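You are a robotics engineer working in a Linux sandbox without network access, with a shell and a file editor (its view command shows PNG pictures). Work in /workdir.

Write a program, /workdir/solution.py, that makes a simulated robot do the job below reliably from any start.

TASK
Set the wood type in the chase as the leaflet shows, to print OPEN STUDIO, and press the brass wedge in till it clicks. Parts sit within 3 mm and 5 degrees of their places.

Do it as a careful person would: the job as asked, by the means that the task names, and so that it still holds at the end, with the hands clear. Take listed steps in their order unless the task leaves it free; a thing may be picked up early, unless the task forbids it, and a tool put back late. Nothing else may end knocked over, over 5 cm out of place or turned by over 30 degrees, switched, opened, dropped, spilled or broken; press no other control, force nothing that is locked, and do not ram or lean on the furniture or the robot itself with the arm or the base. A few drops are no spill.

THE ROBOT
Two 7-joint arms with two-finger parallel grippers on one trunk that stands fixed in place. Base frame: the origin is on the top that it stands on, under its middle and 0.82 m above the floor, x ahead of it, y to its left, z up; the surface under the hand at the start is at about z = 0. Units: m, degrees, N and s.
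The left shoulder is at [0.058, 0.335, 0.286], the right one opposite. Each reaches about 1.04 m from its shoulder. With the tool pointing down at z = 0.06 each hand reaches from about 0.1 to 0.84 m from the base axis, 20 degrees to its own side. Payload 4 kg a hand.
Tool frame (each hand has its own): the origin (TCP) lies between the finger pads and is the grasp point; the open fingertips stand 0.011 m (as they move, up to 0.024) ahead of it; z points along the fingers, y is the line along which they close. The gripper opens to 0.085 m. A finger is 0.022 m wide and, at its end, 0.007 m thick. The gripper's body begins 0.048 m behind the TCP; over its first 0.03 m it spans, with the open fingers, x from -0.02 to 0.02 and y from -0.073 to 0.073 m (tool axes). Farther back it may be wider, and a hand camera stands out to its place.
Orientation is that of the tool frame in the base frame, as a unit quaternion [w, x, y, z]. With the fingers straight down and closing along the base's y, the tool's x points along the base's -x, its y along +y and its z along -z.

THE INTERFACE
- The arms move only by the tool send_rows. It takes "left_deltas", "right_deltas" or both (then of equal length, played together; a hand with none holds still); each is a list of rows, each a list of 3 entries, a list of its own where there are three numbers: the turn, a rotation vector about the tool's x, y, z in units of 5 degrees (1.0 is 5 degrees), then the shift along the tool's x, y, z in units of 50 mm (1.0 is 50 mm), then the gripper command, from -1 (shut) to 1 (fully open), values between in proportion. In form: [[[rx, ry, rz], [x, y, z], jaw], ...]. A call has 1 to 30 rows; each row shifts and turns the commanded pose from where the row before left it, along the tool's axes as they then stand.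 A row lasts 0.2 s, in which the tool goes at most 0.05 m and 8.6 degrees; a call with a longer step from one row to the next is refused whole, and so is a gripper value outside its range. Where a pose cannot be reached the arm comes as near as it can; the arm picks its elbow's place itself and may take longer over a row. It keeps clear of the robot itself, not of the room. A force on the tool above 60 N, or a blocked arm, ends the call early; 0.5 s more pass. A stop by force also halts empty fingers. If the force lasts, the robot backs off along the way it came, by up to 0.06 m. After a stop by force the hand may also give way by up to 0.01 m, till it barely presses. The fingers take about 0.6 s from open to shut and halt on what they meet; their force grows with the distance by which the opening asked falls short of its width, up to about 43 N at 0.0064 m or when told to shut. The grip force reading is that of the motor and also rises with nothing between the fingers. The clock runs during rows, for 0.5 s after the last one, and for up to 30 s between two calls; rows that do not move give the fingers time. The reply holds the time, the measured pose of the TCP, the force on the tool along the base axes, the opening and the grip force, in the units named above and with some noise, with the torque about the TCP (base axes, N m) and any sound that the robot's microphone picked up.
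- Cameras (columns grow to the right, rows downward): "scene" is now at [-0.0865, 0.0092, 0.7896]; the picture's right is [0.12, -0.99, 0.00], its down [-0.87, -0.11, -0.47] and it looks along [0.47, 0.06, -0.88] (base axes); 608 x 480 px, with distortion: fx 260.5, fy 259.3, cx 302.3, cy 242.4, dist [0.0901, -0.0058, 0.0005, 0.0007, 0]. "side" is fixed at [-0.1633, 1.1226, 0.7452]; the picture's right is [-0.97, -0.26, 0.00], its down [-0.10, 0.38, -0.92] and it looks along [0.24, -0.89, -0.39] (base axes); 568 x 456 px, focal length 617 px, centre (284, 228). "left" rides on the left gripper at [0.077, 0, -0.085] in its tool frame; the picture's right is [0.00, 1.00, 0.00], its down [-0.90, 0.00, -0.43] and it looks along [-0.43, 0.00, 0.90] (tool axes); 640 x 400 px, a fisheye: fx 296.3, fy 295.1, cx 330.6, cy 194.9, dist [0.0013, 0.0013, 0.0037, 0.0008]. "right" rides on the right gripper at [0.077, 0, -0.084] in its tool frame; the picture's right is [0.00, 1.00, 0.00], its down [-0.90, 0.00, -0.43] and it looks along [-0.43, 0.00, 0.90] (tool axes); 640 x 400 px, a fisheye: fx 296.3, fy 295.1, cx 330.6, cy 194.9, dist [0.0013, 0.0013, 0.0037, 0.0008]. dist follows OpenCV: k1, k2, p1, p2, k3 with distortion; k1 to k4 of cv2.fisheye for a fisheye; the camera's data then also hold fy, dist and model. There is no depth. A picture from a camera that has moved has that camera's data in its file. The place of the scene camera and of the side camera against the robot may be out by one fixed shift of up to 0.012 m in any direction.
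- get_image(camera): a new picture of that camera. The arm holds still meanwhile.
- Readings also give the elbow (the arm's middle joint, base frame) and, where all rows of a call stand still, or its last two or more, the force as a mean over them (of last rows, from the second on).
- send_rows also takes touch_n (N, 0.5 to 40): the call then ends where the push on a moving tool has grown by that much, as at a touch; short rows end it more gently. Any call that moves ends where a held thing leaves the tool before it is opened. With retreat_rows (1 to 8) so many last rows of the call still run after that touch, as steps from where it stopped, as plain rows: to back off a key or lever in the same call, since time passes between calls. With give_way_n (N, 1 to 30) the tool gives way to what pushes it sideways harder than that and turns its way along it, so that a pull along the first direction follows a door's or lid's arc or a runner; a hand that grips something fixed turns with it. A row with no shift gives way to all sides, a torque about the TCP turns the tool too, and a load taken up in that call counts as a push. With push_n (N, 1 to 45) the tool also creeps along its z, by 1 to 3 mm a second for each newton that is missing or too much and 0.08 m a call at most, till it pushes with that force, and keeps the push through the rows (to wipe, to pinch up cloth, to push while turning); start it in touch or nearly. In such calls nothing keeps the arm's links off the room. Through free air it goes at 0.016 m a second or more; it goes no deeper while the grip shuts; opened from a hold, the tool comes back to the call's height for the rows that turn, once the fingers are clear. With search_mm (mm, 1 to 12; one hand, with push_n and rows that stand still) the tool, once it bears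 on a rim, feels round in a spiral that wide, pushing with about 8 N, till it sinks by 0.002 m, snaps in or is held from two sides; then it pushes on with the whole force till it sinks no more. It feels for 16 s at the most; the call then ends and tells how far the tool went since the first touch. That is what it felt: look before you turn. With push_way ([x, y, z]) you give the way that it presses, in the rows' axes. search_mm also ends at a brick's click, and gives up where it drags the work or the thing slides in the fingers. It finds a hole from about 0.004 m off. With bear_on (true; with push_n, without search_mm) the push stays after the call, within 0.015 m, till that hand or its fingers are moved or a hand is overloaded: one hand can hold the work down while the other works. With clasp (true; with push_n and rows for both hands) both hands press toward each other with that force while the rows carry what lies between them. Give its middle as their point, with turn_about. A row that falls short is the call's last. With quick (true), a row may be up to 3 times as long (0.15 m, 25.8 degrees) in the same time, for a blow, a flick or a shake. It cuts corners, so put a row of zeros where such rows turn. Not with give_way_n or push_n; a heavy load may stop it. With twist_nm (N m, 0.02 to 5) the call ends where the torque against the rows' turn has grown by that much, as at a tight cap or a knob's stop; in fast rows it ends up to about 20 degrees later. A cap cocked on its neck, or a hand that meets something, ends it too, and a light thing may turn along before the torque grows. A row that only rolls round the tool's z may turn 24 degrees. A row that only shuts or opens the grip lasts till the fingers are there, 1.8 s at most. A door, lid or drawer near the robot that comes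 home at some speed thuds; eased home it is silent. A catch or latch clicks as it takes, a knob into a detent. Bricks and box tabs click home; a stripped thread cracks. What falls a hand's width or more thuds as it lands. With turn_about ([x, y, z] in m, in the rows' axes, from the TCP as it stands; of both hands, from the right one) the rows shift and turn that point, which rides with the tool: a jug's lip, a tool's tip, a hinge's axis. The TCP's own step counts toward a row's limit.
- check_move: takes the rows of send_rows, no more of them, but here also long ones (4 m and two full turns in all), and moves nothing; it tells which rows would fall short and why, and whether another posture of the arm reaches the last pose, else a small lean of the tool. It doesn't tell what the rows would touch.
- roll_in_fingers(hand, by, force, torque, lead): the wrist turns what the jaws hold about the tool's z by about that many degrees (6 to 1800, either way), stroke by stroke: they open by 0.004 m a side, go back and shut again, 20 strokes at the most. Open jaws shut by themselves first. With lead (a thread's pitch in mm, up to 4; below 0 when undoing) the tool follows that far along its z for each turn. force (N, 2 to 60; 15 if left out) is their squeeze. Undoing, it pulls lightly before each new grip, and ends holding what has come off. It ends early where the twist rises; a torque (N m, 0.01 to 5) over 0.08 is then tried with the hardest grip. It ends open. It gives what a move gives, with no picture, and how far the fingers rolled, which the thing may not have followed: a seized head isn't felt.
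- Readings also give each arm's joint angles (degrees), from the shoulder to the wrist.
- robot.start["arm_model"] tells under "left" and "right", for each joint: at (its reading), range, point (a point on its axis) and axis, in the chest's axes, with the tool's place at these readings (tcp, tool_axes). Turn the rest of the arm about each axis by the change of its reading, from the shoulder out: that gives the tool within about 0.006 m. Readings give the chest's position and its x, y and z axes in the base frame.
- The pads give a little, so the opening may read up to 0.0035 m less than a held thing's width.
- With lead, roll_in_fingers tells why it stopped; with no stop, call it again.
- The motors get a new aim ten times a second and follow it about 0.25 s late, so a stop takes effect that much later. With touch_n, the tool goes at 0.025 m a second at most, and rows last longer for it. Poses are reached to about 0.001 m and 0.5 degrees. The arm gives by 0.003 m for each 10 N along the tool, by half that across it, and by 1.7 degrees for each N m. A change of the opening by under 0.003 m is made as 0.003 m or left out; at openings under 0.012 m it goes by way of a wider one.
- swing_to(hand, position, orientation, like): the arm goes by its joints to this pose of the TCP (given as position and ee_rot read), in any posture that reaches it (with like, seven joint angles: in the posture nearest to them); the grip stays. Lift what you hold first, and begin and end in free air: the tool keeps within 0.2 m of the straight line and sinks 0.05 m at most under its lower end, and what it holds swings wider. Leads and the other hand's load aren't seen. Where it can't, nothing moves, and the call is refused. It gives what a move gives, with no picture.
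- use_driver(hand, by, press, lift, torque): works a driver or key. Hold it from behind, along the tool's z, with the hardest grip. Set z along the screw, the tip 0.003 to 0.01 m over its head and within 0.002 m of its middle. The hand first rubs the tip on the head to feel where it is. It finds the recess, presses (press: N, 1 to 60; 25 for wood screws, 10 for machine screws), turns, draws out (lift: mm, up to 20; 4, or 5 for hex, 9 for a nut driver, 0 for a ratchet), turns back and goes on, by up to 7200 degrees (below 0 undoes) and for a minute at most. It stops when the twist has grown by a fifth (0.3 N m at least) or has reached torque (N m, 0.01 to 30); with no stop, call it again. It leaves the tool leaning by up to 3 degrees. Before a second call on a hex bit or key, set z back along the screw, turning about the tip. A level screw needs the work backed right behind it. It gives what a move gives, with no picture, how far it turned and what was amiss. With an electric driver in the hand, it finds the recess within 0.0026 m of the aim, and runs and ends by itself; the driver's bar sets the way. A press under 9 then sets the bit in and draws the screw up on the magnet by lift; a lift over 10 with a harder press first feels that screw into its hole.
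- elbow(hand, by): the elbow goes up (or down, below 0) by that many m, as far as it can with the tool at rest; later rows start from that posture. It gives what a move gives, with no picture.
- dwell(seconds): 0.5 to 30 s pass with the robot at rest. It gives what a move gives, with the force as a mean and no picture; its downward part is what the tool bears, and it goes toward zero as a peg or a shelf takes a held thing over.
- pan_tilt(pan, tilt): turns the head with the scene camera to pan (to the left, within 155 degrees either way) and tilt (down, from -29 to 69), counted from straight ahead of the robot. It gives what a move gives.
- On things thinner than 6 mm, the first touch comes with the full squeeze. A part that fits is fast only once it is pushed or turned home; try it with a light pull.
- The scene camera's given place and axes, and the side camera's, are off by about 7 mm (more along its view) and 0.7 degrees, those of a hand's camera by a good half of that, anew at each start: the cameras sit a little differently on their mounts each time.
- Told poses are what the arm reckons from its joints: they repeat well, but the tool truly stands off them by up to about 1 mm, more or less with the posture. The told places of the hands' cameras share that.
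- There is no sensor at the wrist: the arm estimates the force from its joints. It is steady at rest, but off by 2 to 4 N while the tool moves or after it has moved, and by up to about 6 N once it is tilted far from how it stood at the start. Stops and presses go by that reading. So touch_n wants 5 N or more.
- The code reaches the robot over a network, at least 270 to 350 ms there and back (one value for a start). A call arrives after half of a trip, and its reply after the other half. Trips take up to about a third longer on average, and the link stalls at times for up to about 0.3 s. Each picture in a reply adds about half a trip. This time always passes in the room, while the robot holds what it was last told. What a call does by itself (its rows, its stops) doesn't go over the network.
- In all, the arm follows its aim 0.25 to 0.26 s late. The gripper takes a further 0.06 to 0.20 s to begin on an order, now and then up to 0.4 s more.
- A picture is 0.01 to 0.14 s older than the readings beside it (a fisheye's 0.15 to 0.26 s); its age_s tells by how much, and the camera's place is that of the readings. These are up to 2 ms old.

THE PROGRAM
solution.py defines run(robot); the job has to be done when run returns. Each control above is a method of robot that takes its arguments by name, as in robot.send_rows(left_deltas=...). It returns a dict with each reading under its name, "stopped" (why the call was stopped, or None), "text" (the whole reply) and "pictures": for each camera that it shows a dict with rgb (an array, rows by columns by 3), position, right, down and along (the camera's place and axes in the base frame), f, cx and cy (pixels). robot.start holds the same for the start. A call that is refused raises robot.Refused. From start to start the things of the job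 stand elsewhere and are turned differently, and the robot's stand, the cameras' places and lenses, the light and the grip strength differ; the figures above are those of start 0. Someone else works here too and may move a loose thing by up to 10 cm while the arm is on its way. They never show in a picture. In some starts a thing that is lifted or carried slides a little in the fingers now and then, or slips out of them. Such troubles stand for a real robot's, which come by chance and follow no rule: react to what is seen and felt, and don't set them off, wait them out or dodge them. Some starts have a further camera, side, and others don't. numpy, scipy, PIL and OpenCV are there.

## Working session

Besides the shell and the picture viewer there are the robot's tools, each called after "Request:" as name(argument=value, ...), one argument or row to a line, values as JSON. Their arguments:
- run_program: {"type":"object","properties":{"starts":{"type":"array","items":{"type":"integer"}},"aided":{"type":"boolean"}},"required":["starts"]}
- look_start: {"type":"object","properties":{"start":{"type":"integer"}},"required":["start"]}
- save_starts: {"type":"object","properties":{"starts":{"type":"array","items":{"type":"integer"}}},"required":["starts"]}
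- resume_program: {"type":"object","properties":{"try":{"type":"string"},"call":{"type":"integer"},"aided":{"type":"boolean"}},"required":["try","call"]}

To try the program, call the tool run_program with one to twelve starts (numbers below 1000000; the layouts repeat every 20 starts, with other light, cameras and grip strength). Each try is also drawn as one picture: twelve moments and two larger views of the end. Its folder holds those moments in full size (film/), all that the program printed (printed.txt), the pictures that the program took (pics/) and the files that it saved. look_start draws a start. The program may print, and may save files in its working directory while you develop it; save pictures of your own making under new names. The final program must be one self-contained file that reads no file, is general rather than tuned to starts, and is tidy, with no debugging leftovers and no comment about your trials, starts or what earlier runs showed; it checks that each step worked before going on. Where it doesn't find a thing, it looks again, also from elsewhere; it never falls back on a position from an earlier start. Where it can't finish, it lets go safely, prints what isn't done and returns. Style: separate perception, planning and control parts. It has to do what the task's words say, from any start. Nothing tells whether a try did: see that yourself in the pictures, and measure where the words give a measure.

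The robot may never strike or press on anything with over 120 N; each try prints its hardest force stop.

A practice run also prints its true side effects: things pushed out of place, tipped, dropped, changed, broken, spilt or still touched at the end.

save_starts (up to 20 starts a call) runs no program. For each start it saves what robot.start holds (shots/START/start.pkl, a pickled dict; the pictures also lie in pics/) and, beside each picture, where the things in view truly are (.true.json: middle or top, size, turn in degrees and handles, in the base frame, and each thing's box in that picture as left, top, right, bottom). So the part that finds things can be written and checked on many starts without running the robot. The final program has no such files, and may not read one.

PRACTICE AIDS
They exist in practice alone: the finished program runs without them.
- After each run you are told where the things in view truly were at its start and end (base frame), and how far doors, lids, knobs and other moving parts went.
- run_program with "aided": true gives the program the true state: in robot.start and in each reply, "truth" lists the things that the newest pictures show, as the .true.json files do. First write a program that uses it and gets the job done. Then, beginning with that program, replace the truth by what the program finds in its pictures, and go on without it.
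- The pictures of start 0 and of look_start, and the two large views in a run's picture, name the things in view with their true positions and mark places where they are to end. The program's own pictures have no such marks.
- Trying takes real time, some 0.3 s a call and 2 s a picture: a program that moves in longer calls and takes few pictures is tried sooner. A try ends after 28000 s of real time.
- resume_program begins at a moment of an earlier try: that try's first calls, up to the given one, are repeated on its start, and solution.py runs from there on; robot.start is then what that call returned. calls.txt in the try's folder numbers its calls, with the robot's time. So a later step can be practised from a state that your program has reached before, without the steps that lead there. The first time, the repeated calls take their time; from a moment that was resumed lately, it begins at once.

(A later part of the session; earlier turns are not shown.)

```bash
cd /workdir; sed -n 521,1000p solution.py
```

```text
        spin = cv2.getRotationMatrix2D((middle, middle), float(yaw), 1)
        turned = cv2.warpAffine(picture, spin, picture.shape, borderMode=cv2.BORDER_REPLICATE)
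        for shape, pattern in zip(shapes, templates):
            if shape.symmetric and yaw >= 180:
                continue
            score = cv2.matchTemplate(turned, pattern, cv2.TM_CCOEFF_NORMED)
            peaks = (score > threshold) & (score == cv2.dilate(score, np.ones((9, 9))))
            for row, column in zip(*np.nonzero(peaks)):
                window = turned[row:row + pattern.shape[0], column:column + pattern.shape[1]]
                x, y = (np.array([column, row]) - (np.array(score.shape[::-1]) - 1) / 2) * cell
                if np.hypot(x, y) < radius and window.std() > 0.3 * pattern.std():
                    place = shift(centre[0], centre[1], base) @ turn(z=yaw * DEG) @ shift(x, y)
                    hits.append((score[row, column], Body(shape, place)))
    return sorted(hits, key=lambda hit: -hit[0])


# ======================================================================================
# Perception: what stands where
# ======================================================================================

def family(shape):
    """The shapes that a given one has to be told apart from."""
    return LETTERS if shape.key == INK else [shape]


def overlap(first, second):
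    """Whether two convex outlines overlap."""
    for corners in (first, second):
        axes = (np.roll(corners, -1, axis=0) - corners) @ [[0, 1], [-1, 0]]
        a, b = first @ axes.T, second @ axes.T
        if ((a.max(axis=0) < b.min(axis=0)) | (b.max(axis=0) < a.min(axis=0))).any():
            return False
    return True


class World:
    """The chase and the loose parts, as they were last seen."""

    def __init__(self):
        self.chase = None
        self.board = None
        self.parts = []
        self.felt = []      # footprint and top of whatever stopped the fingers beside the part to be taken

    def bodies(self, without=()):
        return [body for body in [self.chase, *self.parts] if body and body not in without]

    def in_chase(self, body_pose):
        """A pose in the frame of the chase's bed."""
        return inverse(self.chase.pose @ shift(z=BED)) @ body_pose

    def on_bed(self, bed_pose):
        return self.chase.pose @ shift(z=BED) @ bed_pose

    def holds(self, point):
        return (np.abs(self.in_chase(shift(*point))[:2, 3]) < INSIDE / 2).all()

    def on_board(self, point):
        return (np.abs(transform(inverse(self.board), point)[..., :2]) < BOARD_SIZE / 2 - 3 * MM).all(axis=-1)

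    def floor(self, point):
        """The height at which a part stands at a place."""
        return self.chase.pose[2, 3] + BED if self.holds(point) else BOARD_TOP

    def has_room(self, body):
        """Whether a body could stand where it seems to: on the board, and not in a wall of the chase."""
        corners = Body(body.shape, self.in_chase(body.pose)).outline()
        if self.holds(body.middle):
            return (np.abs(corners) < INSIDE / 2 + 3 * MM).all()
        return self.on_board(body.middle) and not overlap(corners, rectangle(*INSIDE + 24 * MM))

    def near(self, place, radius):
        return [part for part in self.parts if np.linalg.norm(part.middle[:2] - place[:2]) < radius]

    def count(self, shape):
        return sum(part.shape is shape for part in self.parts)

    def contents(self):
        return [part for part in self.parts if self.holds(part.middle)]

    def move_chase(self, new_pose):
        """Put the chase, and what stands in it, at a new pose."""
        if self.chase is not None:
            for part in self.contents():
                part.pose = new_pose @ inverse(self.chase.pose) @ part.pose
            self.chase.pose = new_pose
        else:
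            self.chase = Body(CHASE, new_pose)

    def track_chase(self, view, hidden_by=()):
        """Refit the chase to a near view; tells whether it is about where it was."""
        start = Body(CHASE, level(self.chase.pose, BOARD_TOP))
        fitted, support = fit_body(view, start, [*self.contents(), *hidden_by], freedom(4, 4, 1, 0.2, 0.2, 3))
        if support > 0.45:
            self.move_chase(fitted.pose)
        return support > 0.45

    def refit(self, view, parts):
        """Follow small shifts of parts; gives those that the picture bears out.

        Spacing wood is lower than the type, so when it is hemmed in it shows by its colour alone.
        """
        seen = []
        for part in parts:
            if view.shows(part):
                start = Body(part.shape, level(part.pose, self.floor(part.middle)))
                fitted, support = fit_body(view, start, self.bodies(without=[part]), freedom(3, 3, 0.7, 0.3, 0.3, 4))
                if support > 0.5:
                    part.pose = fitted.pose
                if support > 0.5 or (part.shape.key == BROWN and is_red(view, part)):
                    seen.append(part)
        return seen

    def doubtful(self, views, parts):
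        """Follow shifts of parts; gives those that most views fail to bear out and that aren't found nearby."""
        seen, doubtful = [self.refit(view, parts) for view in views], []
        for part in parts:
            against = [view for view, found in zip(views, seen) if part not in found and view.shows(part)]
            if (len(against) > sum(part in found for found in seen)
                    and part not in self.scan(against[0], family(part.shape), part.middle, 20 * MM)):
                doubtful.append(part)
        return doubtful

    def find_chase(self, view, centre, radius):
        """Search a picture for the chase; tells whether it was found."""
        hits = search(view, [CHASE], centre, radius, BOARD_TOP, 0.35)
        for _, hit in [hit for hit in hits if red_mark_shows(view, hit[1])][:1]:
            self.move_chase(hit.pose)
            return True
        return False

    def scan(self, view, shapes, centre, radius, guesses=()):
        """Search a picture round a place for upright parts of one kind, and take them into the model.

        Known parts are expected where they were.  None is ousted that the picture doesn't show,
        nor spacing wood or brass by a letter, for which their edges can pass.
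        """
        hits = search(view, shapes, centre, radius, self.floor(centre), 0.5)
        for _, hit in hits:
            sight = hit.middle - view.eye
            hit.pose = shift(*sight / sight[2] * (self.floor(hit.middle) - hit.pose[2, 3])) @ hit.pose
        known = [part for part in self.near(centre, radius + 35 * MM) if part.shape in shapes and not part.fallen]
        guesses = [*guesses, *(Body(part.shape, level(part.pose, part.pose[2, 3])) for part in known)]
        found, kept = [], [part for part in self.parts if (shapes[0].key == INK and part.shape.key != INK)
                           or not view.shows(part)]
        for body in self.verified(view, guesses, [hit for hit in hits if self.on_board(hit[1].middle)]):
            if not any(overlap(body.outline(-3 * MM), other.outline()) for other in found + kept):
                found.append(body)
        return [self.register(body) for body in found]

    def verified(self, view, guesses, hits):
        """The guesses and hits that the picture bears out, fitted, the most convincing first."""
        tried, rated = [], []
        for score, hit in [(None, guess) for guess in guesses] + hits:
            rivals = [(best, other) for best, other in tried if np.linalg.norm(other.middle - hit.middle) < 9 * MM]
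            if score and (len(tried) >= 70 or any(
                    score < best - 0.15 or (other.shape is hit.shape and other.pose[:3, 0] @ hit.pose[:3, 0] > 0.9)
                    for best, other in rivals)):
                continue
            if score:
                tried.append((score, hit))
            others = [body for body in self.bodies()
                      if body is self.chase or not overlap(hit.outline(-4 * MM), body.outline())]
            fitted, support = fit_body(view, hit, others, freedom(4, 4, 1.5, 0.5, 0.5, 6))
            rating = conviction(view, fitted, support, score) if self.has_room(fitted) else 0.0
            if rating > 0:
                rated.append((rating, fitted))
        return [body for _, body in sorted(rated, key=lambda pair: -pair[0])]

    def register(self, body):
        """Take a fresh sighting into the model, in place of what it shows to be out of date."""
        if body.shape.symmetric and self.in_chase(body.pose)[0, 0] < 0:
            body.pose = body.pose @ turn(z=np.pi)
        covered = [part for part in self.parts if overlap(body.outline(-4 * MM), part.outline())]
        same = [part for part in covered if part.shape is body.shape][:1]
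        self.parts = [part for part in self.parts if part not in covered or part in same]
        if same:
            same[0].pose, same[0].fallen = body.pose, False
            return same[0]
        self.parts.append(body)
        return body

    def forget(self, part):
        self.parts = [other for other in self.parts if other is not part]


def conviction(view, body, support, score):
    """How sure a fitted body is to be real, or 0; score is that of its search, None if it was expected.

    Brass mirrors its surroundings, so fewer of its edges show.  Gloss can wash a letter out,
    so an expected one is given the benefit of the doubt.  A narrow block explains less, and
    any edge or corner passes for an I or an L, so one that isn't expected has to be clear.
    """
    needed = 0.35 if body.shape is WEDGE and (score is None or score > 0.8) else 0.5
    if support < needed or not view.shows(body) or is_red(view, body) != (body.shape.key == BROWN):
        return 0.0
    benefit = 0.0 if score else 0.08
    if body.shape.key != INK:
        return support + benefit
    similar = likeness(view, body)
    rating = similar + 0.5 * support + benefit
    if similar < (0.6 if score else 0.3) or (score and body.shape.name in "IL" and rating < 1.28):
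        return 0.0
    if score and body.shape.name == "I" and not stroke_ends(view, body):
        return 0.0
    return rating * (body.shape.size[0] / (30 * MM)) ** 0.2


def stroke_ends(view, body):
    """Whether a supposed I is a dark bar all along and no more, unlike an edge, a gap or a shadow."""
    points = np.array([[(x, y, 0) for x in (-5, 0, 5)] for y in (-27, -12, 0, 12, 27)]) * MM
    shade = key_contrast(view, body.shape, transform(body.pose, points + [0, 0, body.shape.height - 1.5 * MM]))
    darker = shade[:, 1] - np.maximum(shade[:, 0], shade[:, 2])
    return darker[1:4].min() > 0.08 and darker[[0, 4]].max() < 0.5 * darker[1:4].mean()


def is_red(view, body):
    """Whether the top of a part is clearly redder than what lies round it, as the spacing wood is."""
    width, depth, height = body.shape.size
    patches = grid(width - 6 * MM, depth - 6 * MM, 2 * MM), grid(width + 0.1, depth + 0.1, 5 * MM)
    top, around = (np.median(np.log(view.colours(view.project(transform(body.pose, patch + [0, 0, height]))) + 4)
                             @ HUES[BROWN]) for patch in patches)
    return top - around > 0.25


def red_mark_shows(view, chase):
    """Whether the far wall of a supposed chase is redder than the near one."""
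    strip = grid(36 * MM, 4 * MM, 2 * MM) + [0, 67 * MM, WALL_TOP]
    far, near = (np.log(view.colours(view.project(transform(chase.pose, strip * [1, side, 1]))) + 4)
                 @ contrast_weights(IRON, RED) for side in (1, -1))
    return far.mean() - near.mean() > 0.2


def fit_held(view, shape, grasp):
    """Where a held part sits now; gives the tool's pose in the part's frame.

    The grasp as it was made is the better guess unless the picture clearly shows a slide;
    all the more so for brass, whose edges are vague.
    """
    closing = np.abs(grasp[:3, 1]) > 0.7
    pads = shift(z=fingertip(shape.size[1]) - 10 * MM)
    gripped = view.tool @ inverse(grasp)
    fits = []
    for pitch, x, z in itertools.product((0, -12, 12, -25, 25), (0, -7, 7), (0, 6)):
        slide = pads @ shift(x * MM, 0, z * MM) @ turn(y=pitch * DEG) @ inverse(pads)
        spread = np.r_[np.where(closing, 0.7 * MM, 4 * MM), np.where(closing, 6 if fits else 1.5, 0.7) * DEG]
        fits.append(fit_body(view, Body(shape, view.tool @ slide @ inverse(grasp)), [], spread, reach=16))
        if fits[0][1] > 0.45:
            break
    fitted, support = max(fits, key=lambda fit: fit[1] - 0.25 * np.linalg.norm(step_between(gripped, fit[0].pose)[3:]))
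    if support < (0.45 if len(fits) == 1 else 0.8):
        return grasp
    change = step_between(gripped, fitted.pose)
    doubt, share = (5 * MM, 0.2) if shape is WEDGE else (2.5 * MM, 0.5)
    small = np.linalg.norm(change[:3]) < doubt and np.linalg.norm(change[3:]) < 3 * DEG
    return inverse(gripped @ nudge(change * share if small else change)) @ view.tool


# ======================================================================================
# Perception: a part that has fallen and may lie any way up
# ======================================================================================

BOX_EDGES = np.array([(a, b) for a, b in itertools.combinations(range(8), 2)
                      if np.abs(CORNERS[a] - CORNERS[b]).sum() == 1])
HALF_TURNS = [np.eye(4), turn(z=np.pi), turn(x=np.pi), turn(y=np.pi)]


class EdgeMap:
    """The edges in a picture that no known thing explains, laid onto a level plane, by direction."""
    CELL, SIDE, DIRECTIONS = 0.7 * MM, 0.36, 12

    def __init__(self, view, centre, known):
        self.eye = view.eye
        points = grid(self.SIDE, self.SIDE, self.CELL) + [centre[0], centre[1], BOARD_TOP + 15 * MM]
        self.corner = points[0, 0]
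        picture = cv2.GaussianBlur(np.log(view.colours(view.project(points)) + 4), (0, 0), 1)
        down, right = np.gradient(picture, axis=(0, 1))
        change = np.stack([np.linalg.norm(down * np.cos(angle) - right * np.sin(angle), axis=2)
                           for angle in np.arange(self.DIRECTIONS) * np.pi / self.DIRECTIONS])
        change = np.maximum(change - 1.5 * np.roll(change, self.DIRECTIONS // 2, axis=0), 0)
        self.strength = (change / (change + 0.04) * (1 - self.explained(view, known, change.shape))).astype(np.float32)
        self.strength[:, ~view.sees(points.reshape(-1, 3)).reshape(points.shape[:2])] = 0.2
        self.spread = self.strength

    def cells(self, points):
        """Where on the plane points are seen, as column and row."""
        sight = points - self.eye
        on_plane = self.eye[:2] + sight[..., :2] * (self.corner[2] - self.eye[2]) / sight[..., 2:]
        return ((on_plane - self.corner[:2]) / self.CELL).astype(np.float32)

    def index(self, cells, along):
        """The entries for edges that run through the cells in the given directions."""
        direction = np.rint(np.arctan2(along[..., 1], along[..., 0]) / np.pi * self.DIRECTIONS).astype(int)
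        column, row = np.moveaxis(np.clip(cells + 0.5, 0, self.SIDE / self.CELL - 1).astype(int), -1, 0)
        return direction % self.DIRECTIONS, row, column

    def explained(self, view, known, size):
        marks = np.zeros(size, np.float32)
        for body in known:
            points = transform(body.pose, body.shape.points)
            shows = cast(view.eye, unit(points - view.eye), known)[0] > np.linalg.norm(points - view.eye, axis=1) - MM
            points, tangents = points[shows], body.shape.tangents[shows] @ body.pose[:3, :3].T
            marks[self.index(self.cells(points), self.cells(points + tangents * MM) - self.cells(points))] = 0.8
        return maximum_filter(marks, 5, mode="wrap")

    def soften(self, tolerance):
        """Let edges count that are off by about the tolerance."""
        cells = tolerance / self.CELL
        self.spread = gaussian_filter(maximum_filter(self.strength, (1, 1 + 2 * int(cells), 1 + 2 * int(cells))),
                                      (0, 0.7 * cells, 0.7 * cells))

    def agreement(self, size, centres, axes):
        """The mean strength along the visible edges of many boxes of one size."""
        corners = self.cells(centres[:, None] + (CORNERS * size) @ axes.transpose(0, 2, 1))
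        start, along = corners[:, BOX_EDGES[:, 0]], corners[:, BOX_EDGES[:, 1]] - corners[:, BOX_EDGES[:, 0]]
        eye = ((self.eye - centres)[:, None] @ axes) / size
        weight = (eye * CORNERS[BOX_EDGES].sum(axis=1) > 0.5).any(axis=2) * np.linalg.norm(along, axis=2)
        shares = np.linspace(0.1, 0.9, 4 if size.max() < 0.05 else 9, dtype=np.float32)[:, None, None, None]
        strength = self.spread[self.index(start + shares * along, along)].mean(axis=0)
        return (strength * weight).sum(axis=1) / weight.sum(axis=1)


def resting_boxes(world, shape, centre, radius, count, random):
    """Random poses of a shape's box with one axis level, let down onto what is there, some onto the relief.

    Gives their middles, their axes, and which of them lie flat.
    """
    size, flat = shape.size, random.random(count) < 0.4
    roll = np.where(flat, random.integers(2, size=count) / 2, random.random(count)) * np.pi
    axes = Rotation.from_euler("xz", np.c_[roll, random.random(count) * np.pi]).as_matrix()
    order = (np.arange(3) + random.integers(3, size=(count, 1))) % 3
    axes = np.take_along_axis(axes, order[:, None], axis=2).astype(np.float32)
    places = random.uniform(-radius, radius, (count, 2))

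    side = 2 * radius + np.linalg.norm(size) + 4 * MM
    ground = grid(side, side, MM) + [centre[0], centre[1], 0]
    above = np.array([centre[0], centre[1], 20.0])
    rays = unit(ground.reshape(-1, 3) - above)
    heights = above[2] + cast(above, rays, world.bodies())[0] * rays[:, 2]
    heights = np.maximum(heights, BOARD_TOP * world.on_board(ground.reshape(-1, 3))).reshape(ground.shape[:2])
    heights = minimum_filter(heights, 7)
    lowest = np.full(count, -np.inf)
    for point in itertools.product(np.linspace(-0.5, 0.5, 5), repeat=3):
        if np.abs(point).max() == 0.5:
            offset = axes @ (point * size).astype(np.float32)
            column, row = np.rint((places + offset[:, :2]) / MM).astype(int).T + len(heights) // 2
            lowest = np.maximum(lowest, heights[row, column] - offset[:, 2])
    face_down = axes[:, 2, 2] ** 2 * random.random(count) > 0.6
    return np.c_[places + centre[:2], lowest + np.where(flat, face_down * (shape.height - size[2]), MM)], axes, flat


def find_box(world, views, shape, centre, radius, doubtful):
    """The pose of a shape's box that lies anyhow round a place, or None.

    Many resting boxes are tried against the edges in all views; the best are shaken till they fit.
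    Those that lie flat stay flat, and are favoured.  Doubtful parts explain no edges: they may lie under it.
    """
    size, random = shape.size, np.random.default_rng(0)
    maps = [EdgeMap(view, centre, world.bodies(without=doubtful)) for view in views]
    turning_radii = np.sqrt(size @ size - size ** 2) / 2

    def agreement(centres, axes):
        batches = [slice(first, first + 5000) for first in range(0, len(centres), 5000)]
        return np.concatenate([np.mean([edges.agreement(size, centres[batch], axes[batch]) for edges in maps], axis=0)
                               for batch in batches])

    centres, axes, flat = resting_boxes(world, shape, centre, radius, int(5e4 + 4e7 * radius ** 2), random)
    for kept, tolerance, shakes in ((4000, 2.2 * MM, 14), (600, 1.4 * MM, 40), (60, 0.6 * MM, 150)):
        for edges in maps:
            edges.soften(tolerance)
        scores = agreement(centres, axes)
        order = np.argsort(-scores)
        best = np.r_[order[flat[order]][:kept // 2], order[~flat[order]][:kept // 2]]
        centres, axes, flat, scores = centres[best], axes[best], flat[best], scores[best]
        free = np.where(flat[:, None], np.c_[np.tile([1, 1, 0], (len(best), 1)), np.abs(axes[:, 2]).round()], 1)
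        for _ in range(shakes):
            steps = random.normal(size=free.shape) * free * tolerance * random.random((len(best), 1))
            moved = centres + steps[:, :3]
            turned = axes @ Rotation.from_rotvec(steps[:, 3:] / turning_radii).as_matrix()
            trial, lowest = agreement(moved, turned), moved[:, 2] - np.abs(turned[:, 2]) @ size / 2
            better = (trial > scores) & (lowest > BOARD_TOP * world.on_board(moved) - 2.5 * MM)
            centres[better], axes[better], scores[better] = moved[better], turned[better], trial[better]
    best = np.argmax(scores + 0.06 * flat)
    return pose(centres[best], Rotation.from_matrix(axes[best]).as_matrix()) if scores.max() > 0.48 else None


def find_fallen(world, views, shape, centre, radius, doubtful):
    """A part of a shape that the model lacks, however it lies; None if the views show none.

    Upright letters that turn up on the way are taken into the model.
    """
    for _ in range(4):
        box = find_box(world, views, shape, centre, radius, doubtful)
        if box is None:
            return None
        ways_up = [Body(shape, box @ flip @ shift(z=-shape.size[2] / 2), fallen=True) for flip in HALF_TURNS]
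        ways_up.sort(key=lambda body: tilt(body.pose))
        standing = recognise(world, views, ways_up[0])
        if standing is None:
            return max(ways_up, key=lambda body: sum(relief_shows(view, body, world.bodies()) for view in views))
        if standing.shape is shape:
            return standing
    return None


def recognise(world, views, body):
    """The upright part that stands where a body seems to lie flat on the floor, or None."""
    floor = world.floor(body.middle)
    if tilt(body.pose) < 15 * DEG and abs(body.pose[2, 3] - floor) < 4 * MM:
        for view in views:
            guess = Body(body.shape, level(body.pose, floor))
            for part in world.scan(view, family(body.shape), body.middle, 8 * MM, [guess]):
                if part in world.near(body.middle, 12 * MM):
                    return part
    return None


def relief_shows(view, body, others):
    """Above 0 as far as a picture shows the body's relief where it would be, below as far as it doesn't."""
    points = (grid(0.07, 0.07, MM) + body.middle).reshape(-1, 3)
    rays = unit(points - view.eye)
    depth, material = cast(view.eye, rays, [body])
    free = (depth <= cast(view.eye, rays, [*others, *view.screens])[0]) & view.covers(view.project(points))
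    height = transform(inverse(body.pose), view.eye + rays * np.minimum(depth, 1)[:, None])[:, 2] - body.shape.size[2]
    relief = free & np.isfinite(depth) & (height > 0.1 * MM)
    ground = free & (material == body.shape.ground)
    face = ground & (np.abs(height) < 0.1 * MM) & np.isfinite(depth)
    if not (relief.any() and ground.any()):
        return 0.0
    contrast = key_contrast(view, body.shape, points[None])[0]
    contrast -= np.median(contrast[face if face.sum() > 15 else ground])
    return np.clip(contrast[relief] - 0.3, -0.3, 0.3).sum()


# ======================================================================================
# Planning: places in the chase, grasps, paths
# ======================================================================================

FINGERS_DOWN = turn(y=np.pi)
NATURAL_SPIN = {"right": 0.0, "left": np.pi}    # about a part's z: the camera toward the other arm
SIDE = {"right": -1, "left": 1}
# Postures as joint angles in degrees.  A lamp hangs over the left of the bench, so the left arm
# folds up beside it first and then works with its elbow swung far out; a wall stands on the right.
POSTURES = {"right": [[-100, 22, -74, 108, 22, 67, 108]],
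            "left": [[-92, 12, -33, 117, 8, 53, 145], [-121, 47, -96, 116, 49, 77, 97]]}
PARKING = {"right": (0.3, -0.55, 0.25), "left": (0.2, 0.62, 0.2)}
ELBOW_OUT = {"right": np.array([14, 52]) * DEG, "left": np.array([60, 84]) * DEG}    # from upright
RIGHTMOST = -0.57           # for elbow and wrist
TRAVEL_HEIGHT = 0.105       # of the tool's origin; what it holds then clears all the type
FALLEN_HEADROOM = 22 * MM   # a fallen part may stand so much taller
FULLY_OPEN = 85 * MM
STAND_OFF = 17 * MM         # room for a finger between a part and the line before it
WALL = WALL_TOP - BED
THICK_FINGER = 12.5 * MM


@dataclass(eq=False)
class Slot:
    """A place in the chase, on its bed; room is what stays free between it and the near wall."""
    shape: Shape
    x: float
    y: float
    room: float
    alone: bool
    last: bool
    part: Body = None
    done: bool = False
    steps: int = 0
    toppled: list = field(default_factory=list)     # the poses in which its part has lain on its side or face

    def offset(self, bed_pose):
        """How far a part stands from here: to the right, ahead, up, and turned."""
        return step_between(shift(self.x, self.y), bed_pose)[[0, 1, 2, 5]]

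    def in_line(self, x):
        """Whether an offset along the line is harmless: the next part closes up any gap."""
        return (self.shape.size[0] - INSIDE[0]) / 2 - self.x - 3 * MM < x < 3 * MM

    def within_push(self, bed_pose):
        """Whether a push away from the robot would bring a part home."""
```

```bash
cd /workdir; sed -n 1001,1560p solution.py
```

```text
        x, y, z, yaw = self.offset(bed_pose)
        return (self.in_line(x) and -STAND_OFF - 12 * MM < y < 2.5 * MM and abs(z) < 3.5 * MM
                and abs(yaw) < 12 * DEG)

    def seats(self, bed_pose, tolerance):
        """Whether a part is home."""
        x, y, z, yaw = self.offset(bed_pose)
        return (self.in_line(x) and -tolerance < y < 2.5 * MM and abs(z) < 2.5 * MM
                and abs(yaw) * max(self.shape.size[:2]) / 2 < tolerance)


def lay_out():
    """The slots in the leaflet's order, each line tight against the right and the far wall."""
    slots, far = [], INSIDE[1] / 2
    for line in LINES:
        right = INSIDE[0] / 2
        for index, name in enumerate(line):
            width, depth = SHAPES[name].size[:2]
            alone = len(line) == 1
            slots.append(Slot(SHAPES[name], 0.0 if alone else right - width / 2, far - depth / 2,
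                              far - depth + INSIDE[1] / 2, alone, index == len(line) - 1))
            right -= width
        far -= depth
    return slots


@dataclass
class Grasp:
    """The tool's pose in a part's frame, the part's width between the fingers, and their opening."""
    tool: np.ndarray
    width: float
    clear_opening: float


def make_grasp(extent, spin, lean=0.0, tip=5 * MM, x=0.0, y=0.0, play=14 * MM):
    """A grasp on a box from above, leaning about the closing line, with the fingers' lowest point at tip."""
    width = extent[1] if abs(np.cos(spin)) > 0.5 else extent[0]
    pivot = max(extent[2] - 9 * MM, tip)
    beyond = (pivot - tip - FINGER_WIDTH / 2 * abs(np.sin(lean))) / np.cos(lean)
    tool = (shift(x, y, pivot) @ turn(z=spin) @ FINGERS_DOWN @ turn(y=lean)
            @ shift(z=beyond - fingertip(width)))
    return Grasp(tool, width, width + play)


def tab_grasp():
    """The grasp on the ends of the wedge's handle."""
    return make_grasp(np.array(TAB) * MM, -np.pi / 2, tip=WEDGE.size[2] + 1.5 * MM, y=-4 * MM)


def setting_grasp(slot, hand):
    """The upright grasp with which a hand can stand a part in the chase."""
    if slot.shape is WEDGE:
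        return tab_grasp()
    tip = 5 * MM if slot.room > STAND_OFF + 2 * THICK_FINGER else WALL + 0.8 * MM
    overhang = max(FINGER_WIDTH / 2 + 1.5 * MM - slot.shape.size[0] / 2, 0)
    return make_grasp(slot.shape.extent, NATURAL_SPIN[hand], tip=tip, x=-overhang)


def setting_path(slot, neighbour_edge):
    """Poses of a part on the bed: above its place, then the steps that stand it there.

    It comes down clear of the part before it and is slid up to that; the last one of a line
    is slid above the wall, which closes up the line, and is then let down into the gap.
    """
    y = slot.y - (slot.room / 2 + 0.5 * MM if slot.shape is WEDGE else STAND_OFF)
    if slot.alone:
        return [shift(0, y, 32 * MM), shift(0, y, WALL + 4 * MM), shift(0, y, -0.4 * MM)]
    start = min(slot.x, neighbour_edge - slot.shape.size[0] / 2) - 5 * MM
    if slot.last or start - slot.shape.size[0] / 2 < -INSIDE[0] / 2 + 2 * MM:
        height = WALL + 2.5 * MM
        return [shift(start, y, 32 * MM), shift(start, y, height), shift(slot.x, y, height),
                shift(slot.x - MM, y, height), shift(slot.x - MM, y, -0.4 * MM)]
    return [shift(start, y, 32 * MM), shift(start, y, 1.5 * MM), shift(slot.x + MM, y, 1.5 * MM),
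            shift(slot.x + 0.5 * MM, y, -0.4 * MM)]


PUSH_OPENING = 80 * MM


def pushing_pose(slot, hand, x, y):
    """The tool on the bed with the tip of its near finger's pad at x, y, the far finger held high."""
    height = 7 * MM if slot.room > STAND_OFF + 2 * THICK_FINGER else WALL + 3 * MM
    pitch = np.arcsin((28 * MM - height) / PUSH_OPENING)
    return (shift(x, y, height) @ turn(x=pitch) @ shift(0, PUSH_OPENING / 2, fingertip(PUSH_OPENING))
            @ turn(z=NATURAL_SPIN[hand]) @ FINGERS_DOWN)


def upright(hand, x, y, z, spin=0.0):
    """The tool pointing down at a place; unspun, it closes toward the robot."""
    return shift(x, y, z) @ turn(z=NATURAL_SPIN[hand] + spin - np.pi / 2) @ FINGERS_DOWN


def lifted(tool, height=TRAVEL_HEIGHT):
    return shift(z=max(height - tool[2, 3], 0)) @ tool


def through(waypoints, length=36 * MM, angle=8 * DEG):
    """Poses on the straight ways from the first waypoint on, in steps no longer than those given."""
    poses = []
    for start, end in zip(waypoints, waypoints[1:]):
        step = step_between(start, end)
        count = int(np.ceil(max(np.linalg.norm(step[:3]) / length, np.linalg.norm(step[3:]) / angle) - 1e-3))
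        poses += [start @ nudge(step * (index + 1) / count) for index in range(count)]
    return poses


class Reach:
    """Where an arm can put its wrist: in a shell round its shoulder."""

    def __init__(self, model, chest):
        joints = np.array(model["point"])
        upper, fore = np.linalg.norm(joints[3] - joints[1]), np.linalg.norm(joints[5] - joints[3])
        bend = model["range"][3][1] * DEG
        self.shoulder = joints[1] + chest
        self.hand_length = np.linalg.norm(joints[5] - model["tcp"])
        self.nearest = np.sqrt(upper ** 2 + fore ** 2 + 2 * upper * fore * np.cos(bend)) + 10 * MM
        self.farthest = upper + fore - 15 * MM

    def wrist(self, tool):
        return transform(tool, [0, 0, -self.hand_length]) - self.shoulder

    def allows(self, *tools):
        return all(self.nearest < np.linalg.norm(self.wrist(tool)) < self.farthest for tool in tools)

    def skirt(self, tool):
        """The pose, moved forward if its wrist would come too near the shoulder."""
        x, y, z = self.wrist(tool)
        least = np.sqrt(max((self.nearest + 10 * MM) ** 2 - y * y - z * z, 0))
        return shift(x=max(least - x, 0) if least > 0 else 0) @ tool

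    def routes(self, start, goal):
        """Ways up to the travelling height, across and down to the goal.

        The tool turns along the way, at its beginning or at its end, and far turns may go either way round.
        """
        up, over = lifted(start), lifted(goal)
        step = step_between(up, over)
        angle, halfway = np.linalg.norm(step[3:]), up @ nudge(step / 2)
        stretches = [(up, over), (up, up), (over, over)][:3 if angle > 20 * DEG else 1]
        middles = [halfway, halfway @ turn(z=np.pi)][:2 if angle > 120 * DEG else 1]
        for (first, last), middle in itertools.product(stretches, middles):
            places = first[:3, 3], (first + last)[:3, 3] / 2, last[:3, 3]
            turning = [pose(place, tool[:3, :3]) for place, tool in zip(places, (up, middle, over))]
            across = through([up, *turning, over])
            yield [*through([start, up]), *map(self.skirt, across[:-1]), over, *through([over, goal])]


class Linkage:
    """The joints of an arm, for foreseeing its posture while the tool follows a way."""

    def __init__(self, hand, model, chest, angles, tool):
        self.points, self.axes = np.array(model["point"]) + chest, np.array(model["axis"])
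        self.angles, self.limits = np.array(model["at"]) * DEG, np.array(model["range"]).T * DEG
        self.hand, self.tool = hand, np.eye(4)
        self.tool = inverse(self.forward(angles)[0]) @ tool

    def forward(self, angles):
        """The tool's pose, and a point and the axis of each joint."""
        link, points, axes = np.eye(4), [], []
        for point, axis, change in zip(self.points, self.axes, angles - self.angles):
            points.append(transform(link, point))
            axes.append(link[:3, :3] @ axis)
            rotation = cv2.Rodrigues(axis * change)[0]
            link = link @ pose(point - rotation @ point, rotation)
        return link @ self.tool, np.array(points), np.array(axes)

    def follow(self, angles, goal):
        """The joint angles after the least motion that takes the tool to a pose nearby."""
        for _ in range(3):
            tool, points, axes = self.forward(angles)
            error = step_between(tool, goal).reshape(2, 3) @ tool[:3, :3].T
            slopes = np.hstack([np.cross(axes, tool[:3, 3] - points), axes])
            angles = angles + slopes @ np.linalg.solve(slopes.T @ slopes + 1e-5 * np.eye(6), error.ravel())
        return angles

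    def elbow(self, angles):
        return self.forward(angles)[1][3]

    def swivel(self, angles):
        """How far the elbow is swung outward from upright."""
        shoulder, elbow, wrist = self.forward(angles)[1][1::2]
        axis = unit(wrist - shoulder)
        up = unit([0, 0, 1] - axis * axis[2])
        return np.arctan2((elbow - shoulder) @ np.cross(up, axis) * SIDE[self.hand], (elbow - shoulder) @ up)

    def swung(self, angles, swivel):
        """The joint angles after the elbow has gone to a swivel with the tool at rest."""
        tool = self.forward(angles)[0]
        for _ in range(8):
            _, points, axes = self.forward(angles)
            idle = np.linalg.svd(np.hstack([np.cross(axes, tool[:3, 3] - points), axes]))[0][:, -1]
            now = self.swivel(angles)
            rate = (self.swivel(angles + 1e-3 * idle) - now) / 1e-3
            angles = self.follow(angles + idle * np.clip((swivel - now) / rate, -0.3, 0.3), tool)
        return angles

    def ease(self, angles):
        """How far, as an angle, a posture is from the room, the joints' limits and a straight wrist."""
        _, elbow, wrist = self.forward(angles)[1][1::2]
        swivel, (least, most) = self.swivel(angles), ELBOW_OUT[self.hand]
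        return min(swivel - least, most - swivel, angles[5] - 21 * DEG, 3 * (elbow[1] - RIGHTMOST),
                   20 * (wrist[1] - RIGHTMOST), *(angles - self.limits[0]), *(self.limits[1] - angles))

    def postures(self, angles, way):
        """A posture and those that follow it along a way, for as long as they are at ease."""
        postures = [angles]
        for tool in way:
            angles = self.follow(angles, tool)
            if self.ease(angles) < 0:
                break
            postures.append(angles)
        return postures

    def next_leg(self, angles, way):
        """The postures for the first stretch of a way; where need be, it begins with the elbow swung."""
        legs = [self.postures(angles, way)]
        if len(legs[0]) <= min(len(way), 4):
            for swivel in np.linspace(*ELBOW_OUT[self.hand], 7)[1:-1]:
                start = self.swung(angles, swivel)
                if abs(self.elbow(start) - self.elbow(angles))[2] > 0.012 and self.ease(start) > 0:
                    legs.append(self.postures(start, way))
        return max(legs, key=lambda leg: (len(leg), min(self.ease(leg[0]), self.ease(leg[-1]))))

    def arrival(self, angles, way):
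        """The posture at the end of a way, or None if that can't be followed at ease."""
        while way:
            leg = self.next_leg(angles, way)
            if len(leg) == 1:
                return None
            angles, way = leg[-1], way[len(leg) - 1:]
        return angles


# ======================================================================================
# Planning: bringing a part to a better place, and standing a fallen one up
# ======================================================================================

WIDEST_GRASP = 60 * MM
ROLLING_LEAN = -38 * DEG        # taken so, a part is rolled a quarter turn by leaning the other way
UPENDING_LEAN = 55 * DEG        # the same for the strip, which then stands on its end
UPENDING_OPENING = 55 * MM
UPENDING_HEIGHT = 0.18          # of the tool's origin; the strip's lower end then clears all the type
FINGER_SECTIONS = np.array([(8, 0), (12.5, 12), (20, 24), (32, 36)]) * MM   # thickness, way back from the tip


def obstacles(world, part):
    """Footprint and top of the board, the chase, all parts but the given one, and what was felt."""
    board = np.c_[rectangle(*BOARD_SIZE), np.zeros(4)]
    solids = [transform(world.board, board)] + [transform(world.chase.pose, solid.corners) for solid in CHASE.solids]
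    solids += [other.corners() for other in world.parts if other is not part]
    return [(hull(corners), corners[:, 2].max()) for corners in solids] + world.felt


def finger_boxes(part_pose, grasp):
    """The corners of boxes that enclose the fingers, open or shut on the part."""
    thickness, back = np.tile(FINGER_SECTIONS + [(grasp.clear_opening - grasp.width) / 2, 0], (2, 1)).T
    side = np.repeat([-1, 1], len(FINGER_SECTIONS))
    middles = np.c_[0 * side, side * (grasp.width + thickness) / 2, fingertip(grasp.width) - back - 5 * MM]
    sizes = np.c_[0 * side + FINGER_WIDTH + 3 * MM, thickness + 2 * MM, 0 * side + 10 * MM]
    return transform(part_pose @ grasp.tool, middles[:, None] + CORNERS * sizes[:, None])


def under_fingertips(tool, grasp):
    """Obstacles that would stop the open fingers just where they are."""
    tips = finger_boxes(tool @ inverse(grasp.tool), grasp)[::len(FINGER_SECTIONS)]
    return [(hull(box), box[:, 2].min()) for box in tips]


def fingers_fit(things, part_pose, grasp):
    """Whether the fingers find room beside a part at a pose, among the obstacles."""
    boxes = finger_boxes(part_pose, grasp)
    lowest, whole = boxes[..., 2].min(axis=1) - 0.3 * MM, hull(boxes.reshape(-1, 3))
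    return lowest.min() > 0 and not any(
        overlap(hull(box), outline) for outline, top in things if lowest.min() < top and overlap(whole, outline)
        for box in boxes[lowest < top])


def attitudes(shape):
    """The poses in which a part lies square on the floor over the origin, the upright one first.

    A long part is never stood on its end.
    """
    turns = sorted(Rotation.create_group("O").as_matrix().round(), key=lambda matrix: -matrix.trace())
    heights = [np.abs(matrix[2]) @ shape.extent for matrix in turns]
    return [pose((0, 0, height / 2), matrix) @ shift(z=-shape.height / 2)
            for matrix, height in zip(turns, heights) if height < WIDEST_GRASP]


def present_attitude(part):
    return max(attitudes(part.shape), key=lambda attitude: round((part.pose @ inverse(attitude))[2, 2], 3))


def disorder(shape, attitude):
    """0 for a part that stands ready to be set, 1 if it is turned, 2 on its side and 3 face down."""
    if attitude[2, 2] > 0.7:
        return 0 if attitude[0, 0] > 0.7 or (shape.symmetric and attitude[0, 0] < -0.7) else 1
    return 2 if attitude[2, 2] > -0.7 else 3


def grasp_lying(shape, attitude, spin, lean, tip=5 * MM, aside=0.0, play=14 * MM):
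    """A grasp from above on a part that lies in an attitude, aside from its middle along the fingers' width."""
    extent = np.abs(attitude[:3, :3]) @ shape.extent
    grasp = make_grasp(extent, spin, lean, tip, aside * np.cos(spin), aside * np.sin(spin), play)
    grasp.tool = inverse(attitude) @ grasp.tool
    return grasp


def moving_grasps(shape, attitude):
    """Grasps for a part that lies about in an attitude, each with a cost; a firm and roomy one costs least."""
    extent = np.abs(attitude[:3, :3]) @ shape.extent
    tips = {2.5 * MM if shape is WEDGE or extent[2] < 15 * MM else 4 * MM, WALL + 0.4 * MM, extent[2] - 9 * MM}
    leans = np.array([0, 10, -10, 20, -20, 30, -30, 38, -38]) * DEG
    pad = grid(FINGER_WIDTH - 2 * MM, 20 * MM, 2 * MM).reshape(-1, 3)[:, [0, 2, 1]]
    spins = [quarter * np.pi / 2 for quarter in range(4) if extent[1 - quarter % 2] < WIDEST_GRASP]
    asides = np.arange(-3, 4) * (20 if shape is STRIP else 4) * MM
    if shape is WEDGE and attitude[2, 2] > 0.7:
        yield 30, tab_grasp()
    for spin, lean, tip, aside, play in itertools.product(spins, leans, tips, asides, (14 * MM, 5 * MM)):
        grasp = grasp_lying(shape, attitude, spin, lean, tip, aside, play)
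        touch = transform(grasp.tool, pad + [0, 0, fingertip(grasp.width) - 11 * MM]) - [0, 0, shape.size[2] / 2]
        bite = (np.abs(touch) < shape.size / 2).all(axis=1).mean()
        if bite > 0.05:
            yield 40 * (1 - bite) + 300 * (bite < 0.1) + (abs(aside) - 3 * play) / MM, grasp


def awkwardness(hand, tool):
    """A cost for how far a hand leans and is spun; infinite where it or its camera would touch the bench."""
    lean, roll = np.arcsin(np.clip(tool[2, :2], -1, 1)) / DEG
    if tool[2, 2] > 0 or lean < -41 or abs(roll) > 36 or abs(lean) + abs(roll) > 58:
        return np.inf
    spin = np.arccos(np.clip(-SIDE[hand] * tool[0, 1], -1, 1)) / DEG
    return 0.5 * abs(lean) + abs(roll) + 0.07 * spin


def short_of_leaflet(world, reach, tool):
    """Whether the wrist stays over the board or before it; the leaflet stands just behind."""
    return transform(inverse(world.board), reach.wrist(tool) + reach.shoulder)[1] < BOARD_SIZE[1] / 2


def workable(world, things, reach, part_pose, grasp):
    """Whether a grasp on a part at a pose is within reach and has room."""
    tool = part_pose @ grasp.tool
    return reach.allows(tool) and short_of_leaflet(world, reach, tool) and fingers_fit(things, part_pose, grasp)


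def free_places(world, things, shape, attitude):
    """Poses of a part in an attitude on the board with room round them; those near the chase first."""
    xs, ys = np.arange(130, 380, 15) * MM, np.linspace(-75, 75, 9) * MM
    for x, y in sorted(itertools.product([*xs, *-xs], ys), key=lambda at: abs(at[0]) + 0.2 * abs(at[1])):
        body = Body(shape, world.board @ shift(x, y) @ attitude)
        outline = body.outline(10 * MM)
        if world.on_board(body.corners(8 * MM)).all() and not any(
                top > BOARD_TOP + MM and overlap(outline, other) for other, top in things):
            yield body.pose


def relay_plans(world, part, reaches, can_set, toppled):
    """Ways to take a part to a better place, the best first, as (hand, grasp, new pose).

    reaches holds the Reach of each hand, the preferred one first; can_set tells of an upright
    pose whether the part can be set from there; toppled lists poses that it is not to come back to.
    """
    shape, things, lying = part.shape, obstacles(world, part), attitudes(part.shape)
    present = present_attitude(part)
    worst = max(disorder(shape, present), 1)

    def works(hand, part_pose, grasp):
        return workable(world, things, reaches[hand], part_pose, grasp)

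    def leads_on(attitude, place):
        rank = disorder(shape, attitude)
        stale = [(part.pose, 0.06)] + [(old, 0.15) for old in toppled if old[:3, 2] @ place[:3, 2] > 0.8]
        if rank >= disorder(shape, present) and any(np.linalg.norm((place - old)[:2, 3]) < gap for old, gap in stale):
            return False
        if rank < 2:
            return rank == 1 or can_set(place if attitude[0, 0] > 0 else place @ turn(z=np.pi))
        if np.abs(attitude[1, :3]) @ shape.extent > WIDEST_GRASP:
            return False
        if shape is STRIP:
            return any(works(hand, place, grasp_lying(shape, attitude, np.pi, UPENDING_LEAN)) for hand in reaches)
        return any(disorder(shape, turn(y=-SIDE[hand] * np.pi / 2) @ attitude) < rank
                   and works(hand, place, grasp_lying(shape, attitude, NATURAL_SPIN[hand], ROLLING_LEAN))
                   for hand in reaches)

    @functools.cache
    def goals(index):
        return [place for place in free_places(world, things, shape, lying[index]) if leads_on(lying[index], place)]

    def side(place):
        return world.in_chase(place)[0, 3] > 0

    options = []
    for (order, hand), (cost, grasp) in itertools.product(enumerate(reaches), moving_grasps(shape, present)):
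        cost += 8 * order + awkwardness(hand, part.pose @ grasp.tool)
        for index, attitude in enumerate(lying):
            if np.isfinite(cost) and disorder(shape, attitude) <= worst:
                total = (cost + 200 * disorder(shape, attitude) + 60 * (attitude[0, 0] < 0 and not part.fallen)
                         + awkwardness(hand, world.board @ attitude @ grasp.tool))
                options += [(total, hand, grasp, index)] if np.isfinite(total) else []
    offered = set()
    for _, hand, grasp, index in sorted(options, key=lambda option: option[0]):
        kind = hand, index, tuple(grasp.tool[:3, :3].round(2).ravel())
        if kind not in offered and fingers_fit([], lying[index], grasp) and works(hand, part.pose, grasp):
            sides = set()       # one goal is offered on each side of the chase
            for goal in goals(index):
                if side(goal) not in sides and works(hand, goal, grasp):
                    sides.add(side(goal))
                    offered.add(kind)
                    yield hand, grasp, goal


def upending_grasp(attitude, spin):
    """A grasp on the strip as it lies in an attitude, and the tool's pose once it stands on end over the origin."""
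    grasp = grasp_lying(STRIP, attitude, spin, UPENDING_LEAN)
    centred = turn(z=spin) @ pose(rotation=attitude[:3, :3]) @ shift(*-STRIP.middle)
    return grasp, shift(z=STRIP.size[0] / 2) @ turn(y=-np.pi / 2) @ centred @ grasp.tool


def upending_plans(world, part, reaches, can_set):
    """Ways to turn the strip off its side: it is stood on its end, taken by its other faces and laid down.

    Each is a hand, its two grasps, its two poses at the standing strip, and the strip's new pose.
    """
    things = obstacles(world, part)
    places = [place for place in free_places(world, things, STRIP, np.eye(4)) if can_set(place)]
    feet = list(free_places(world, things, SPACER, np.eye(4)))      # room enough for the standing strip

    def plans(hand, reach, first, before):
        spin = np.pi * ((part.pose @ first.tool)[:3, 2] @ world.board[:3, 0] > 0)
        second, after = upending_grasp(np.eye(4), spin)
        goals = [place for place in places if workable(world, things, reach, place, second)]
        for foot, angle in itertools.product(feet[::5] if goals else [], np.array([0, 20, -20]) * DEG):
            middle = foot @ turn(z=NATURAL_SPIN[hand] + angle)
            stances = middle @ turn(z=-np.pi / 4) @ before, middle @ turn(z=np.pi / 4) @ after
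            if all(short_of_leaflet(world, reach, tool) and reach.allows(tool) and (reach.skirt(tool) == tool).all()
                   for tool in through(stances)):
                yield hand, (first, second), stances, min(goals, key=lambda goal: np.linalg.norm(goal - foot))

    for (hand, reach), spin in itertools.product(reaches.items(), (0, np.pi)):
        first, before = upending_grasp(present_attitude(part), spin)
        if workable(world, things, reach, part.pose, first):
            yield from itertools.islice(plans(hand, reach, first, before), 10)
# ======================================================================================
# Control: the arms
# ======================================================================================

class Setback(Exception):
    """A step didn't come out as planned; the job looks again and has another try."""


class GiveUp(Exception):
    """The job can't be finished."""


class Arm:
    """One arm: its moves in the base frame, its gripper and its camera."""

    def __init__(self, robot, hand):
        self.robot, self.hand, self.reading = robot, hand, robot.start
        model, chest = robot.start["arm_model"][hand], np.array(robot.start["chest position"])
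        self.reach, self.linkage = Reach(model, chest), Linkage(hand, model, chest, self.angles, self.tool)
        self.aim = self.tool
        self.asked_opening = self.opening
        self.tool_in_camera = inverse(View(self.picture()).told) @ self.tool
        self.mount = np.eye(4)
        self.sounds = []

    @property
    def tool(self):
        w, x, y, z = self.reading[f"{self.hand}_ee_rot"]
        return pose(self.reading[f"{self.hand}_position"], Rotation.from_quat([x, y, z, w]).as_matrix())

    @property
    def opening(self):
        return self.reading[f"{self.hand}_grip_width"]

    @property
    def angles(self):
        return np.array(self.reading[f"{self.hand}_joint angles"]) * DEG

    @property
    def astray(self):
        """Whether the elbow has swung inward or the wrist has flipped; only a swing by the joints mends that."""
        return min(self.linkage.swivel(self.angles), self.angles[5]) < 3 * DEG

    @property
    def cramped(self):
        """Whether a joint of the wrist is at the end of its range."""
        return np.abs(self.angles - self.linkage.limits)[:, 4:].min() < 2 * DEG

    def holds(self, width):
        return width - 5 * MM < self.opening < width + 1.5 * MM

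    def picture(self):
        return self.robot.get_image(camera=self.hand)["pictures"][self.hand]

    def look(self):
        picture = self.picture()
        return View(picture, self.mount, View(picture).told @ self.tool_in_camera, self.opening)

    def rows(self, poses, opening):
        jaw = float(np.clip(2 * opening / FULLY_OPEN - 1, -1, 1))
        steps = [step_between(a, b) for a, b in zip([self.aim, *poses], poses)]
        return {f"{self.hand}_deltas": [[(step[3:] / (5 * DEG)).tolist(), (step[:3] / (50 * MM)).tolist(), jaw]
                                        for step in steps]}

    def plan(self, angles, start, goal):
        """A way from one pose to another, and the posture at its end; that is None if no way is at ease."""
        ways = list(self.reach.routes(start, goal))
        for way in ways:
            arrival = angles if self.astray else self.linkage.arrival(angles, way)
            if arrival is not None:
                return way, arrival
        return ways[0], None

    def can_visit(self, stops, opening):
        """Whether the way to each of the poses in turn is within reach, at ease and clear of the robot itself."""
        waypoints, angles = [], self.angles
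        for start, goal in zip([self.aim, *stops], stops):
            way, angles = self.plan(angles, start, goal)
            if angles is None:
                return False
            waypoints += way
        kept, last = [], self.aim
        for tool in waypoints:
            step = step_between(last, tool)
            if np.linalg.norm(step[:3]) > MM or np.linalg.norm(step[3:]) > DEG:
                kept.append(tool)
                last = tool
        if not kept:
            return True
        kept = [kept[index] for index in np.unique(np.linspace(len(kept) - 1, 0, 30).round().astype(int))]
        try:
            reply = self.robot.check_move(**self.rows(kept, opening))
        except self.robot.Refused:
            return False
        return "every row is in reach" in reply["text"]

    def move(self, waypoints, step=45 * MM, opening=None, rest=0, **options):
        """Go through the waypoints, then rest for some rows; gives why the arm stopped early, or None."""
        if opening is not None:
            self.asked_opening = opening
        poses = through([self.aim, *waypoints], step, 8.2 * DEG)
        poses += [poses[-1] if poses else self.aim] * (rest if poses else max(rest, 1))
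        for first in range(0, len(poses), 30):
            chunk = poses[first:first + 30]
            stopped = self.send(chunk, **options)
            if not (stopped or options or self.is_at(chunk[-1])):
                stopped = self.send([self.aim] * 3) or (None if self.is_at(self.aim) else "it fell short")
            if stopped:
                self.aim = self.tool
                return stopped
        if rest and not options:
            self.aim = self.aim @ nudge(step_between(self.aim, self.tool) / 2)
        return None

    def send(self, poses, **options):
        self.reading = self.robot.send_rows(**self.rows(poses, self.asked_opening), **options)
        self.sounds += [self.reading["heard"]] if self.reading.get("heard") else []
        self.aim = poses[-1]
```

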